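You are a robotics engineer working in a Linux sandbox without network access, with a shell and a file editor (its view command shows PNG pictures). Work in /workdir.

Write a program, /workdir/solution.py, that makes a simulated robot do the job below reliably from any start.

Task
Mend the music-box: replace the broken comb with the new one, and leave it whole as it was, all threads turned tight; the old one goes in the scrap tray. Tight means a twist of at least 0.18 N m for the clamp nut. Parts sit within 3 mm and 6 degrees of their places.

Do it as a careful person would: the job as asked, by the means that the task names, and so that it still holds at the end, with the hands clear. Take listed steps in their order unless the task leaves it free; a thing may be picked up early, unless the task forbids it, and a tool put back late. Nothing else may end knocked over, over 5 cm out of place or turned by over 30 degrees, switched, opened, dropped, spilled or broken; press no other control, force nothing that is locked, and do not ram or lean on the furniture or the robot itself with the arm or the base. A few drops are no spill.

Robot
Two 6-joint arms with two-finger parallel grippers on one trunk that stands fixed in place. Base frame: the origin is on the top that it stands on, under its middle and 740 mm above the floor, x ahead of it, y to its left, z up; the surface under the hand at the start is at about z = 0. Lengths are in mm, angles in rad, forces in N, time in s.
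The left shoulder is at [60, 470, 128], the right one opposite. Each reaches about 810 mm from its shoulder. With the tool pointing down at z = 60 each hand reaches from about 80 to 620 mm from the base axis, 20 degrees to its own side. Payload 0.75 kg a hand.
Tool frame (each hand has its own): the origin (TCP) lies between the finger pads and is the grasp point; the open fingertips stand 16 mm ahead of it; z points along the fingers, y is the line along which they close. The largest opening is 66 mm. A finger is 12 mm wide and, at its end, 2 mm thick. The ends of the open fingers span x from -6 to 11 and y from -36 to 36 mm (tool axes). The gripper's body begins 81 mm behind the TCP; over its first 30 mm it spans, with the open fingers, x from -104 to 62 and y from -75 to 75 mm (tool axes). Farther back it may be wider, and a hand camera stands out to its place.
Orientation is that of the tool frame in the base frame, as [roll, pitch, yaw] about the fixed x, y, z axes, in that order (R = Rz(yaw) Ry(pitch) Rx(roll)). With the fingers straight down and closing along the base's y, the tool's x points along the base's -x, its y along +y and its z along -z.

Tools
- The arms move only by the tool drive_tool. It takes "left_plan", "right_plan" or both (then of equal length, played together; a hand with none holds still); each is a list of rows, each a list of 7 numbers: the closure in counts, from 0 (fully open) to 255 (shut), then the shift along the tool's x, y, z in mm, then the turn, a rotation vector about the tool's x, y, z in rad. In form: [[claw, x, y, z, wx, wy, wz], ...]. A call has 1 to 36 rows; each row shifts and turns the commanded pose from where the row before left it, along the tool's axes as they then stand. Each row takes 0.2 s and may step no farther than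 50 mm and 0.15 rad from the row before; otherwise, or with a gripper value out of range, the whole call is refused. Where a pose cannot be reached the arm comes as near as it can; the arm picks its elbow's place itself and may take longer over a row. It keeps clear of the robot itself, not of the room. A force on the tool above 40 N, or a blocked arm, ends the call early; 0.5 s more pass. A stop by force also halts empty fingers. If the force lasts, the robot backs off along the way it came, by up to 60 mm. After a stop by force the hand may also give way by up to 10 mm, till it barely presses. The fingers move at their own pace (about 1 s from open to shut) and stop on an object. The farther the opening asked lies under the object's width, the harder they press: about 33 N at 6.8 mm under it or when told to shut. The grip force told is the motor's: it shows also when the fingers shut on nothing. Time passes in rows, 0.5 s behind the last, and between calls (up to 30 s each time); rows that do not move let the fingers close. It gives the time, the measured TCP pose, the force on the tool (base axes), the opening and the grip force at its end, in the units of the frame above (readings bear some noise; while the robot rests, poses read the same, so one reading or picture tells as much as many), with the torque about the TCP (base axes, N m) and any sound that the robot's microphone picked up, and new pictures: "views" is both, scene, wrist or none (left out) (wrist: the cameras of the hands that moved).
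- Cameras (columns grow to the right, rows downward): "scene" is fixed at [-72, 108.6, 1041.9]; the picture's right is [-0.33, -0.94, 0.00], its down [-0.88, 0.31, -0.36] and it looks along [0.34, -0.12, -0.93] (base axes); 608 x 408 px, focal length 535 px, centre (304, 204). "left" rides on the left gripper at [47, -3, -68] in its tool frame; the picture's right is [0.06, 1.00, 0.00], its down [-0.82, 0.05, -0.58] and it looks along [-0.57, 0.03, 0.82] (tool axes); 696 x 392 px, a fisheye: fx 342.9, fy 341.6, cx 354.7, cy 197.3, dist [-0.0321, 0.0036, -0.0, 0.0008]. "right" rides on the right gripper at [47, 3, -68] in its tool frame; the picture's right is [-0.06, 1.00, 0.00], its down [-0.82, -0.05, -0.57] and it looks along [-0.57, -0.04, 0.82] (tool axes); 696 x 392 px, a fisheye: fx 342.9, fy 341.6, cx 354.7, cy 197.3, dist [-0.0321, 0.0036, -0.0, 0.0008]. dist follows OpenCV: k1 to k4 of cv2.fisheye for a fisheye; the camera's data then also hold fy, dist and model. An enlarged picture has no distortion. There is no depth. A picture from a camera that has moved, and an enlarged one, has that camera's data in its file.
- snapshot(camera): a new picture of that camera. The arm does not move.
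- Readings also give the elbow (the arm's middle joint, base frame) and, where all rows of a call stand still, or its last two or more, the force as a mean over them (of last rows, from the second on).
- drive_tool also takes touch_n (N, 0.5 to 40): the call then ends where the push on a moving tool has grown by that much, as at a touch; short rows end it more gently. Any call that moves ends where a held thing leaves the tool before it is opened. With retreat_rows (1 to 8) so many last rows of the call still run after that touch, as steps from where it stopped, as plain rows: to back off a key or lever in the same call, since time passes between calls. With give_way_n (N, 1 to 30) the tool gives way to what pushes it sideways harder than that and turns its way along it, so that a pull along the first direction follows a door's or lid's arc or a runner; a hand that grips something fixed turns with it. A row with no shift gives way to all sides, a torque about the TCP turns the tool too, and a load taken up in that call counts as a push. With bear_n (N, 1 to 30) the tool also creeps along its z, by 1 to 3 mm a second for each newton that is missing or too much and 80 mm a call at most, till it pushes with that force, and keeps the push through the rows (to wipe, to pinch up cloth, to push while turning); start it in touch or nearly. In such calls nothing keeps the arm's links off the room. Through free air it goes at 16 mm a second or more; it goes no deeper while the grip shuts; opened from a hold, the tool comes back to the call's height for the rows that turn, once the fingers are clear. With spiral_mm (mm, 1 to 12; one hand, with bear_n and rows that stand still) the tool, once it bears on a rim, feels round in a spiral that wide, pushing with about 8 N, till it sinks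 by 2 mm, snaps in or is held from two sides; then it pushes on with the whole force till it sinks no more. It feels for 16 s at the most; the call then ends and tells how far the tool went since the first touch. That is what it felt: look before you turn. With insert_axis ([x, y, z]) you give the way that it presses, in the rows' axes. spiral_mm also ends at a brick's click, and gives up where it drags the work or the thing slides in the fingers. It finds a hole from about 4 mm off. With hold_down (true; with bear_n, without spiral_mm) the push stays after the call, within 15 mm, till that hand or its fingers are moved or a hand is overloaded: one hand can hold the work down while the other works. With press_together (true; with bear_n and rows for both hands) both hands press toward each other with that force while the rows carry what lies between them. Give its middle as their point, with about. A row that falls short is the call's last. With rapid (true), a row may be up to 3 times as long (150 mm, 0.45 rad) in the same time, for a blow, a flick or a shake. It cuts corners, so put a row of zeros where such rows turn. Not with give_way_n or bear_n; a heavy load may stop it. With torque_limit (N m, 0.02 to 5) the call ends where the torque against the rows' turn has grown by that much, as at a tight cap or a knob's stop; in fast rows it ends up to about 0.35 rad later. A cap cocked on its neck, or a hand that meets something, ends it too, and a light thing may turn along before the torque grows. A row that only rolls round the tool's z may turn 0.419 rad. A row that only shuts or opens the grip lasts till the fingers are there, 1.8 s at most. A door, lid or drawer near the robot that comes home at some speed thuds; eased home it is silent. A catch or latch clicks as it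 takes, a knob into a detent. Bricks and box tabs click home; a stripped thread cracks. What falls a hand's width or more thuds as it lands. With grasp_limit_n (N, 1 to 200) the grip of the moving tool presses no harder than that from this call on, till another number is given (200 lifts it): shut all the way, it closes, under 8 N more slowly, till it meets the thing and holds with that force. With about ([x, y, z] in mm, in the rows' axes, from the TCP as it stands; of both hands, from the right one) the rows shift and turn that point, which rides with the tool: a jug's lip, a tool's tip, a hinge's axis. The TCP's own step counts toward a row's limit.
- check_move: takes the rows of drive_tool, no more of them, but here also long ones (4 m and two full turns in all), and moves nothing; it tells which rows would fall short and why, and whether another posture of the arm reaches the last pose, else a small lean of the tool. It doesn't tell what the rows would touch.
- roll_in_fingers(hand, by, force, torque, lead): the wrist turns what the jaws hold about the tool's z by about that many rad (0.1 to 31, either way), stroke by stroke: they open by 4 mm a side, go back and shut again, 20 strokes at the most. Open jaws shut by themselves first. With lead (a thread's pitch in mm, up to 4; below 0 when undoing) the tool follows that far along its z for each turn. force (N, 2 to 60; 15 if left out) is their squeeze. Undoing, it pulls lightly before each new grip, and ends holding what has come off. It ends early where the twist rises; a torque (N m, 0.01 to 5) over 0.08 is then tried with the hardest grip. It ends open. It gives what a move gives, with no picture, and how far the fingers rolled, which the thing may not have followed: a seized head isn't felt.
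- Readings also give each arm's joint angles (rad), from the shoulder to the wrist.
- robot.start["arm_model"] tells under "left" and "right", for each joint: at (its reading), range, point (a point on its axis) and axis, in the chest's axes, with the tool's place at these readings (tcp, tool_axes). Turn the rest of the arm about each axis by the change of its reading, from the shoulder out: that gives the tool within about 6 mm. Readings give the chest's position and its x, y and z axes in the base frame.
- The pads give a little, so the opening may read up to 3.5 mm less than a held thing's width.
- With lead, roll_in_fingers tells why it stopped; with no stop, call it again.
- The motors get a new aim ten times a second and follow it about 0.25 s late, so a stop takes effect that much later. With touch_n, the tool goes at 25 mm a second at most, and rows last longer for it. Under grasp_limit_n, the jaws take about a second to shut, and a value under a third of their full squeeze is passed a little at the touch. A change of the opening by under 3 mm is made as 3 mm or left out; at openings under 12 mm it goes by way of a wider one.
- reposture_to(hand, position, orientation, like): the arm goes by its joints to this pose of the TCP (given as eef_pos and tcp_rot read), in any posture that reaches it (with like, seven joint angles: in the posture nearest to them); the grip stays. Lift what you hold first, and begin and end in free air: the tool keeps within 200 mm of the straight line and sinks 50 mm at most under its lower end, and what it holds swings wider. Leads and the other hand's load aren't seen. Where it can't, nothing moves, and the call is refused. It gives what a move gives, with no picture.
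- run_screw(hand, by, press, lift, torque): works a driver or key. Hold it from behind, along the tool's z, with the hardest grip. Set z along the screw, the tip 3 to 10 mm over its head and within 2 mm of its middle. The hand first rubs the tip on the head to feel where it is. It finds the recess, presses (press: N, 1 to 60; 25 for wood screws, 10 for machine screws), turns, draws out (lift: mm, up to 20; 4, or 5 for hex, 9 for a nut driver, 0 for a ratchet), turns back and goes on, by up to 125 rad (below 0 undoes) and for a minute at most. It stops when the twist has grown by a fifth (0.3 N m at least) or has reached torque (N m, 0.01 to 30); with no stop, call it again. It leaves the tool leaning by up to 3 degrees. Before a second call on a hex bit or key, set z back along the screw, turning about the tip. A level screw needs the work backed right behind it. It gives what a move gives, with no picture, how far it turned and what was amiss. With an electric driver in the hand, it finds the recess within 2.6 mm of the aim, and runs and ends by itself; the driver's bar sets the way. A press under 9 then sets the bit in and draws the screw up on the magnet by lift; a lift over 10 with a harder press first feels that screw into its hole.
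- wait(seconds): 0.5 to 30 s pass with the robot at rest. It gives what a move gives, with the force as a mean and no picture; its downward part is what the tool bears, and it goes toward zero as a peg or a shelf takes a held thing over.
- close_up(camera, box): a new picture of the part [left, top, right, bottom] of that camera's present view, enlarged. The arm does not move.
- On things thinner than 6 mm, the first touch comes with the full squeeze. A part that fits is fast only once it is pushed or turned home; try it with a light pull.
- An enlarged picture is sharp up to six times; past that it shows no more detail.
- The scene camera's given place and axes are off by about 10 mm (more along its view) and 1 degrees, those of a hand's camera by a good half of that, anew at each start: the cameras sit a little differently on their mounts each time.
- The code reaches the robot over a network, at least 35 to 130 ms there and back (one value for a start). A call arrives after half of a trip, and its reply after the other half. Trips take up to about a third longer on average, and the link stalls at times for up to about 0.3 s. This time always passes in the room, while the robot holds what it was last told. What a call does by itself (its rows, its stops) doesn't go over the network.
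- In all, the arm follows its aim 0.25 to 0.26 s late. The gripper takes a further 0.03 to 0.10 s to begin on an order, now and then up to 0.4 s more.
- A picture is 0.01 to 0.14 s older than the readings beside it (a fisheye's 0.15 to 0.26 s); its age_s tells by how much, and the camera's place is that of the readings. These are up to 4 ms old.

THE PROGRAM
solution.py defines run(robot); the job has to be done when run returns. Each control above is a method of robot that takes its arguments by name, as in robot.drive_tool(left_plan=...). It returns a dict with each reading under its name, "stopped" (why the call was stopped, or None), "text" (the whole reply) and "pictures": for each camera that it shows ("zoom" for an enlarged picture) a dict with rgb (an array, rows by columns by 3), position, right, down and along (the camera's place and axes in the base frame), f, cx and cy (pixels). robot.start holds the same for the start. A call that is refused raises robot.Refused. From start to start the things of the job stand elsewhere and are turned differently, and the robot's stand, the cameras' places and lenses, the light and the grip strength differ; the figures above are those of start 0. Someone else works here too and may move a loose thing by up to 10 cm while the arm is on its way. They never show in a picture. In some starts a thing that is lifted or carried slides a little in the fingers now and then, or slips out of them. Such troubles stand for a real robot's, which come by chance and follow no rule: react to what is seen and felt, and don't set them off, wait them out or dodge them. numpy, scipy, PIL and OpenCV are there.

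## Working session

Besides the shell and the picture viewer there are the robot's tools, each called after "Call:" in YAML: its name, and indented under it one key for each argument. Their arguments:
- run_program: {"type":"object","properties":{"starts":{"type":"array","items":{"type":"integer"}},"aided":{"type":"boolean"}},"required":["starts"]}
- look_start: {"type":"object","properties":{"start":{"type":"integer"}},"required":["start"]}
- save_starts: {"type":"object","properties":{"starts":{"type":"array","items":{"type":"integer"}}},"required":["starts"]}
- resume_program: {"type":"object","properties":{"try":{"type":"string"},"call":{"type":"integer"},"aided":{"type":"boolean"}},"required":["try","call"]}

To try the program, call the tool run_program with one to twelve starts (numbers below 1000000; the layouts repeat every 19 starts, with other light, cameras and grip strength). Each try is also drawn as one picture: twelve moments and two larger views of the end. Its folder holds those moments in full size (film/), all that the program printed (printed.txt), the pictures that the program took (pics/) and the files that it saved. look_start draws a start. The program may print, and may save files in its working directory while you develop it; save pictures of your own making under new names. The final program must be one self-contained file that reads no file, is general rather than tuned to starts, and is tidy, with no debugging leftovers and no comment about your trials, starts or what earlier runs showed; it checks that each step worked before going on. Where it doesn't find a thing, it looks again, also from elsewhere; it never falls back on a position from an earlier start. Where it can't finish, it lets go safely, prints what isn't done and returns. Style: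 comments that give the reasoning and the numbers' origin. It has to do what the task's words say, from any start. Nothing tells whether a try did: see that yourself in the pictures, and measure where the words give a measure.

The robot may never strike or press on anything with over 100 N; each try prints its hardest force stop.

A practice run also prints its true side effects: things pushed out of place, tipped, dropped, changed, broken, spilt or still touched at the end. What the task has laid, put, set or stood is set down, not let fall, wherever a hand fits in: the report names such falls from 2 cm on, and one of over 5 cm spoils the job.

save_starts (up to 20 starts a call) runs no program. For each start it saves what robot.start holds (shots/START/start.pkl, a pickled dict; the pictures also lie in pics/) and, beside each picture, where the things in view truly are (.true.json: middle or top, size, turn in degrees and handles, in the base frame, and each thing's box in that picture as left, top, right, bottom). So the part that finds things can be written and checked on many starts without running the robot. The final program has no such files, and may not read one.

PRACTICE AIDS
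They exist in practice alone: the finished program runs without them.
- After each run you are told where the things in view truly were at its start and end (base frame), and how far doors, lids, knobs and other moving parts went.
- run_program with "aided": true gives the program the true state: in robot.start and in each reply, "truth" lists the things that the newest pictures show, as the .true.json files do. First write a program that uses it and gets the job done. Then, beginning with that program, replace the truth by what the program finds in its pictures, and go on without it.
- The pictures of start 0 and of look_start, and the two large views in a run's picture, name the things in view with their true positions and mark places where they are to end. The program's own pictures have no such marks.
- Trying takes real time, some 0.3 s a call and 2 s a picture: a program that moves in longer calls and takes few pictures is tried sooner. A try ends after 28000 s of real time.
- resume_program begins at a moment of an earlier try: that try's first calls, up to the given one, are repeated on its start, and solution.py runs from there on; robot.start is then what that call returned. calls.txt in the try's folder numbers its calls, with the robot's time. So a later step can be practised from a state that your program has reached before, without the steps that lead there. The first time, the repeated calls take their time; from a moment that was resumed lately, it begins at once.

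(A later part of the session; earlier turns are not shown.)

```bash
cd /workdir && wc -l src/*.py && cat dev/build.sh && cat src/10_geometry.py src/20_vision.py
```

```text
   86 src/10_geometry.py
  335 src/20_vision.py
  317 src/30_models.py
  265 src/40_hand.py
  190 src/50_sight.py
  486 src/60_handling.py
  267 src/70_job.py
 1946 total
#!/bin/sh
# build.sh            -> real program;  build.sh dev/xN.py -> library + experiment
cd /workdir
if [ -z "$1" ]; then cat src/*.py | grep -v '^ *self\.note(' > solution.py; else cat src/*.py dev/xlib.py "$@" > solution.py; fi
python -m py_compile solution.py
import copy
import functools
import itertools
import math

import cv2
import numpy as np
from scipy.spatial.transform import Rotation


# ---------------------------------------------------------------- geometry
# Poses are 4 x 4 matrices, lengths mm, angles rad.

def pose(rot=None, pos=(0, 0, 0)):
    m = np.eye(4)
    if rot is not None:
        m[:3, :3] = rot
    m[:3, 3] = pos
    return m


def shift(x=0.0, y=0.0, z=0.0):
    return pose(pos=(x, y, z))


def turn(vector):
    return cv2.Rodrigues(np.asarray(vector, float))[0]


def turn_vector(rot):
    return Rotation.from_matrix(rot[:3, :3]).as_rotvec()


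def twist(v):
    """The pose that shifts by v[:3] and turns by the rotation vector v[3:]."""
    return pose(turn(v[3:]), v[:3])


def as_twist(m):
    return np.r_[m[:3, 3], turn_vector(m)]


def flat(x, y, heading, z=0.0):
    return twist([x, y, z, 0, 0, heading])


def inverse(m):
    return pose(m[:3, :3].T, -m[:3, :3].T @ m[:3, 3])


def apply(m, points):
    return np.asarray(points, float) @ m[:3, :3].T + m[:3, 3]


def apart(a, b):
    """The level distance between two poses."""
    return np.linalg.norm(a[:2, 3] - b[:2, 3])


def heading_of(m):
    return math.atan2(m[1, 0], m[0, 0])


def tilt_of(m):
    return math.acos(np.clip(m[2, 2], -1, 1))


def wrap(angle):
    return (angle + math.pi) % (2 * math.pi) - math.pi


def unit(v):
    v = np.asarray(v, float)
    return v / (np.linalg.norm(v, axis=-1, keepdims=True) + 1e-12)


def levelling(m):
    """The smallest turn that sets a pose's z upright."""
    axis = np.cross(m[:3, 2], [0, 0, 1])
    return turn(unit(axis) * tilt_of(m))


def downward(pos, heading):
    """A tool pose with the fingers straight down and the tool's x (the camera's side) at that heading."""
    c, s = math.cos(heading), math.sin(heading)
    return pose([[c, s, 0], [s, -c, 0], [0, 0, -1]], pos)


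# ---------------------------------------------------------------- pictures and edge fitting

# What changes from the inside of an edge to its outside. Kinds can be combined with |.
LIGHTER, LESS_YELLOW, WARMER, LESS_RED, DARKER, YELLOWER, COOLER, REDDER = (1 << k for k in range(8))
ANY = 255


class Edges:
    """Points on a thing's edges, in its own frame, each with a direction out of the thing across that edge."""

    def __init__(self, points=(), along=(), out=(), kind=(), weight=()):
        self.points, self.along, self.out = (np.reshape(a, (-1, 3)).astype(float) for a in (points, along, out))
        self.kind = np.array(kind, int)
        self.weight = np.array(weight, float)

    def columns(self):
        return self.points, self.along, self.out, self.kind, self.weight

    def __len__(self):
        return len(self.kind)

    def __add__(self, other):
        return Edges(*(np.concatenate(pair) for pair in zip(self.columns(), other.columns())))

    def __getitem__(self, chosen):
        return Edges(*(column[chosen] for column in self.columns()))

    def moved(self, m, trust=1.0):
        return Edges(apply(m, self.points), self.along @ m[:3, :3].T, self.out @ m[:3, :3].T, self.kind, trust * self.weight)


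def line(a, b, out, kind, pitch=4.0, weight=1.0):
    a, b = np.array(a, float), np.array(b, float)
    n = max(1, int(round(np.linalg.norm(b - a) / pitch)))
    part = (np.arange(n)[:, None] + 0.5) / n
    return Edges(a + (b - a) * part, [unit(b - a)] * n, [out] * n, [kind] * n, [weight] * n)


def ring(x, y, z, radius, kind, n=24, weight=1.0):
    angle = np.arange(n) * 2 * math.pi / n
    out = np.column_stack([np.cos(angle), np.sin(angle), np.zeros(n)])
    return Edges([x, y, z] + radius * out, np.cross([0, 0, 1], out), out, [kind] * n, [weight] * n)


def upright(x, y, z0, z1, radius, eye, kind, pitch=2.0, weight=1.0):
    """The two sides of an upright rod."""
    side = unit([y - eye[1], eye[0] - x, 0])
    return sum((line([x, y, z0] + radius * out, [x, y, z1] + radius * out, out, kind, pitch, weight) for out in (side, -side)), Edges())


def outline(block, eye, kind, pitch=4.0, weight=1.0, rounding=0.0, top=False):
    """The outline of a block (x0, x1, y0, y1, z0, z1) seen from above, or with top the rim of its top face.

    A side that faces the eye ends in its lower edge, any other in its upper one.
    """
    edges = Edges()
    margin = rounding + 1.0
    for axis in (0, 1):
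        other = 1 - axis
        for sign, place in ((-1, block[2 * axis]), (1, block[2 * axis + 1])):
            lower = (eye[axis] - place) * sign > 0 and not top
            a, out = np.zeros(3), np.zeros(3)
            out[axis] = sign
            a[axis] = place - sign * rounding
            a[2] = block[4] + rounding if lower else block[5] - rounding
            sight = a - eye
            sight[other] = 0
            across = unit(out - unit(sight) * (out @ unit(sight)))
            a += rounding * across
            b = a.copy()
            a[other], b[other] = block[2 * other] + margin, block[2 * other + 1] - margin
            edges += line(a, b, across, kind, pitch, weight)
    return edges


def behind(points, eye, blocks):
    """Which points a block hides from the eye (slab test along each line of sight)."""
    hidden = np.zeros(len(points), bool)
    sight = eye - points
    sight = np.where(np.abs(sight) < 1e-9, 1e-9, sight)
    for block in blocks:
        a, b = (np.array(block[0::2]) - points) / sight, (np.array(block[1::2]) - points) / sight
        enter, leave = np.minimum(a, b).max(1), np.maximum(a, b).min(1)
        hidden |= (enter < leave) & (leave > 0.01) & (enter < 1)
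    return hidden


def clarity(step, kind):
    """From 0 to 1: how clearly these steps in a picture's layers are those of edges of these kinds."""
    best = np.zeros(step.shape[:-1], np.float32)
    for k in range(8):
        wanted = kind & (1 << k) > 0
        if np.any(wanted):
            best = np.maximum(best, step[..., k % 4] * np.float32(wanted if k < 4 else -1 * wanted))
    return np.minimum(best, 1)


class View:
    """One picture, with the camera's pose as far as it is known."""

    def __init__(self, picture, camera=None):
        self.picture = picture
        if camera is None:
            axes = np.column_stack([picture['right'], picture['down'], picture['along']])
            camera = pose(Rotation.from_matrix(axes).as_matrix(), picture['position'])
        self.camera = camera
        self.smooth(0.7)
        self.clear = np.zeros(self.rgb.shape[:2], np.uint8)
        self.clear[3:-3, 3:-3] = 1
        if picture.get('model') == 'fisheye':
            # The lens leaves the picture's corners black.
            rows, columns = np.indices(self.clear.shape)
            self.clear[np.hypot(columns - picture['cx'], rows - picture['cy']) > 335] = 0

    def smooth(self, blur):
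        self.rgb = cv2.GaussianBlur(self.picture['rgb'].astype(np.float32), (0, 0), blur)
        r, g, b = cv2.split(self.rgb)
        total = r + g + b + 30
        # One layer for each kind of edge, scaled so that a step of 1 is a clear one.
        self.layers = cv2.merge([np.log(total) / 0.2, (b - g) / total / 0.08, (r - b) / total / 0.08, (g - r) / total / 0.08])
        return self

    def pixels(self, points):
        """Where points in the camera's frame fall in the picture."""
        c = self.picture
        if c.get('model') == 'fisheye':
            radius = np.hypot(points[..., 0], points[..., 1]) + 1e-9
            angle = np.minimum(np.arctan2(radius, points[..., 2]), 1.5)
            scale = angle * np.polyval([*c['dist'][::-1], 1], angle ** 2) / radius
        else:
            scale = 1 / np.maximum(points[..., 2], 1e-3)
        return np.stack([c['cx'] + c['f'] * scale * points[..., 0],
                         c['cy'] + c.get('fy', c['f']) * scale * points[..., 1]], -1)

    def sights(self, pixels):
        """The lines of sight through pixels, in the camera's frame."""
        c = self.picture
        xy = (np.asarray(pixels, float) - [c['cx'], c['cy']]) / [c['f'], c.get('fy', c['f'])]
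        if c.get('model') != 'fisheye':
            return unit(np.concatenate([xy, np.ones_like(xy[..., :1])], -1))
        bent = np.linalg.norm(xy, axis=-1, keepdims=True)
        angle = bent
        for _ in range(8):
            angle = bent / np.polyval([*c['dist'][::-1], 1], angle ** 2)
        return np.concatenate([unit(xy) * np.sin(angle), np.cos(angle)], -1)

    def seen(self, place, points):
        return self.pixels(apply(inverse(self.camera) @ place, points))

    def eye(self, place):
        return (inverse(place) @ self.camera)[:3, 3]

    @staticmethod
    def sample(image, pixels, nearest=False):
        grid = pixels.reshape(len(pixels), -1, 2).astype(np.float32)
        values = cv2.remap(image, grid, None, cv2.INTER_NEAREST if nearest else cv2.INTER_LINEAR)
        return values.reshape(pixels.shape[:-1] + image.shape[2:])

    def shows(self, pixels):
        return self.sample(self.clear, pixels, nearest=True) > 0

    def cover(self, polygon, margin):
        """Marks a part of the picture as hidden."""
        corners = [np.round(np.clip(polygon, -3000, 3000)).astype(np.int32)]
        cv2.fillPoly(self.clear, corners, 0)
        cv2.polylines(self.clear, corners, True, 0, 2 * margin + 1)

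    def copy(self):
        view = copy.copy(self)
        view.clear = self.clear.copy()
        return view

    def without(self, place, blocks):
        """The same view with a thing's blocks marked as hidden."""
        view = self.copy()
        for block in blocks:
            # The fisheye bends straight edges, so a long block is covered piece by piece.
            cuts = np.linspace(block[0], block[1], 5)
            for piece in zip(cuts, cuts[1:]):
                corners = self.seen(place, list(itertools.product(piece, block[2:4], block[4:])))
                view.cover(cv2.convexHull(corners.astype(np.float32))[:, 0], 4)
        return view

    def visible(self, place, model):
        edges = model(self.eye(place))
        return edges[self.shows(self.seen(place, edges.points))] if len(edges) else edges

    def trace(self, place, edges):
        """The edge points' pixels and the outward normals there."""
        at = self.seen(place, edges.points)
        along = unit(self.seen(place, edges.points + 0.1 * edges.along) - at)
        normal = np.stack([-along[:, 1], along[:, 0]], -1)
        outward = self.seen(place, edges.points + 0.1 * edges.out) - at
        return at, normal * np.sign((normal * outward).sum(-1, keepdims=True))

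    def contrast(self, at, normal, kind, span):
        step = self.sample(self.layers, at + span * normal) - self.sample(self.layers, at - span * normal)
        return clarity(step, np.reshape(kind, (-1,) + (1,) * (at.ndim - 2)))

    def find_edges(self, at, normal, kind, reach):
        """How far along its normal each point's edge lies (px), and whether one was found."""
        offsets = np.arange(-reach - 1, reach + 1.01, 0.5)
        grid = at[:, None] + offsets[None, :, None] * normal[:, None]
        normals = normal[:, None]
        slope = np.linalg.norm(self.sample(self.rgb, grid + 0.75 * normals) - self.sample(self.rgb, grid - 0.75 * normals), axis=-1)
        peak = np.zeros_like(slope, bool)
        peak[:, 2:-2] = (slope[:, 2:-2] >= slope[:, 1:-3]) & (slope[:, 2:-2] > slope[:, 3:-1])
        # A slope of 7 grey levels stands out of the grain; among clear edges the nearer one is preferred.
        worth = self.contrast(grid, normals, kind, 2.0) * peak * (slope > 7) * self.shows(grid)
        best = (worth * slope ** 0.5 * np.exp(-0.5 * (offsets / reach) ** 2)).argmax(1).clip(2, len(offsets) - 3)
        rows = np.arange(len(at))
        before, here, after = (slope[rows, best + k] for k in (-1, 0, 1))
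        fine = np.clip(0.25 * (before - after) / np.minimum(before - 2 * here + after, -1e-6), -0.3, 0.3)
        return offsets[best] + fine, worth[rows, best] > 0.35


class Fit:
    """A thing's pose as fitted to pictures; share is the part of its visible edge points that were found."""

    def __init__(self, place, share=0.0, count=0, spread=(math.inf,) * 6):
        self.place, self.share, self.count, self.spread = place, share, count, np.array(spread)

    @property
    def score(self):
        """The share, marked down where little of the thing is in view."""
        return self.share * self.count / (self.count + 12)


def fit(sightings, guess, doubt, reaches=(6, 4, 3, 2, 1.5), start=None, pivot=(0, 0, 0)):
    """Fits a thing's edges to pictures by reweighted least squares, looking ever less far (px) for them.

    sightings are pairs of a view and a model; model(eye) gives the edges seen from that point. doubt is how far
    the guess may be off: shifts along the thing's own axes, and turns about them at the pivot.
    """
    doubt = np.array(doubt, float)
    nudges = np.diag([0.01] * 3 + [1e-4] * 3)
    place = guess if start is None else start
    there = shift(*pivot)
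    back = inverse(there)
    for reach in reaches:
        rows = []
        for view, model in sightings:
            edges = view.visible(place, model)
            if len(edges):
                at, normal = view.trace(place, edges)
                slopes = [((view.seen(place @ there @ twist(n) @ back, edges.points) - at) * normal).sum(1) / n.sum() for n in nudges]
                rows.append(np.column_stack([*view.find_edges(at, normal, edges.kind, reach), edges.weight, *slopes]))
        if sum(map(len, rows)) < 8:
            return Fit(place)
        rows = np.concatenate(rows)
        offset, found, worth, slopes = rows[:, 0], rows[:, 1], rows[:, 2], rows[:, 3:]
        away = as_twist(inverse(guess @ there) @ place @ there)
        miss = offset
        for _ in range(5):
            # An edge point is good to about 0.7 px; one that lies far off the others belongs to something else.
            weight = worth * found / (1 + (miss / (0.35 * reach)) ** 2) ** 2 / 0.7 ** 2
            normal_matrix = slopes.T @ (weight[:, None] * slopes) + np.diag(doubt ** -2)
            step = np.linalg.solve(normal_matrix, slopes.T @ (weight * offset) - away / doubt ** 2)
            miss = offset - slopes @ step
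        place = place @ there @ twist(step) @ back
    good = found * (np.abs(miss) < reach / 1.5)
    return Fit(place, worth @ good / worth.sum(), int(good.sum()), np.sqrt(np.diag(np.linalg.inv(normal_matrix))))


def search(view, model, guess, shifts, span, most=3):
    """The likeliest places of a thing, best first, among these shifts of the guess along its own axes."""
    edges = model(view.eye(guess))
    if not len(edges):
        return []
    normal = view.trace(guess, edges)[1]
    at = view.seen(guess, edges.points[:, None] + shifts[None])
    weight = view.shows(at) * edges.weight[:, None]
    score = (view.contrast(at, normal[:, None], edges.kind, span) * weight).sum(0) / (weight.sum(0) + 20)
    best = []
    for _ in range(most):
        k = score.argmax()
        best.append((score[k], guess @ shift(*shifts[k])))
        score[np.linalg.norm(shifts - shifts[k], axis=1) < 4] = -1
    return best


def lattice(reach, step):
    """All shifts within these reaches along x, y and z, at these steps."""
    axes = [np.arange(-(r // s), r // s + 1) * s for r, s in zip(reach, step)]
    return np.stack(np.meshgrid(*axes), -1).reshape(-1, 3)


def scan(view, model, centre, reach, headings, step, most=4):
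    """The likeliest level places of a thing within reach of a point, at these headings, best first.

    The picture is redrawn as seen from above, once for each height at which the thing has edges. Moving the thing
    is then the same as sliding these maps.
    """
    eye = view.camera[:3, 3]
    slope, rung = (eye - centre)[:2] / (eye - centre)[2], 1.4 * step
    turns = [flat(*centre[:2], heading, centre[2]) for heading in headings]
    outlines = [model(apply(inverse(place), eye)).moved(pose(place[:3, :3])) for place in turns]
    outlines = [edges[::len(edges) // 200 + 1] for edges in outlines]
    inner = np.ceil(np.broadcast_to(reach, 2) / step).astype(int)
    rim = int(max(np.abs(edges.points[:, :2]).max() for edges in outlines) / step) + 1
    xs, ys = np.meshgrid(*(centre[k] + step * np.arange(-inner[k] - rim, inner[k] + rim + 1) for k in (0, 1)), indexing='ij')

    @functools.cache
    def redrawn(height):
        pixels = view.seen(np.eye(4), np.stack([xs, ys, np.full_like(xs, centre[2] + height)], -1))
        return view.sample(view.layers, pixels), cv2.erode(view.shows(pixels).astype(np.float32), np.ones((3, 3)))

    @functools.cache
    def edge_map(height, way, kind):
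        layers, shown = redrawn(height)
        return clarity(np.roll(layers, (-way[0], -way[1]), (0, 1)) - np.roll(layers, way, (0, 1)), kind) * shown

    found = []
    for place, edges in zip(turns, outlines):
        total, weights = np.zeros((2, *(2 * inner + 1)), np.float32)
        cells = np.round(edges.points[:, :2] / step).astype(int) + rim
        along, out = (v[:, :2] - v[:, 2:] * slope for v in (edges.along, edges.out))
        across = unit(along[:, ::-1] * [1, -1])
        ways = np.round(1.6 * across * np.sign((across * out).sum(1, keepdims=True))).astype(int)
        for (i, j), z, way, kind, weight in zip(cells, np.round(edges.points[:, 2] / rung) * rung, ways, edges.kind, edges.weight):
            window = np.s_[i:i + total.shape[0], j:j + total.shape[1]]
            total += weight * edge_map(z, tuple(way), kind)[window]
            weights += weight * redrawn(z)[1][window]
        # A thing that is mostly out of sight counts for less.
        score = total / (0.8 * weights + 0.2 * edges.weight.sum())
        peaks = np.argwhere(score == cv2.dilate(score, np.ones((7, 7))))
        for cell in peaks[np.argsort(-score[tuple(peaks.T)])[:most]]:
            found.append((score[tuple(cell)], shift(*(cell - inner) * step) @ place))
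    best = []
    for score, place in sorted(found, key=lambda f: -f[0]):
        if len(best) < most and all(np.linalg.norm(as_twist(inverse(other) @ place) / np.repeat([4 * step, 0.2], 3)) > 1 for _, other in best):
            best.append((score, place))
    return best
```

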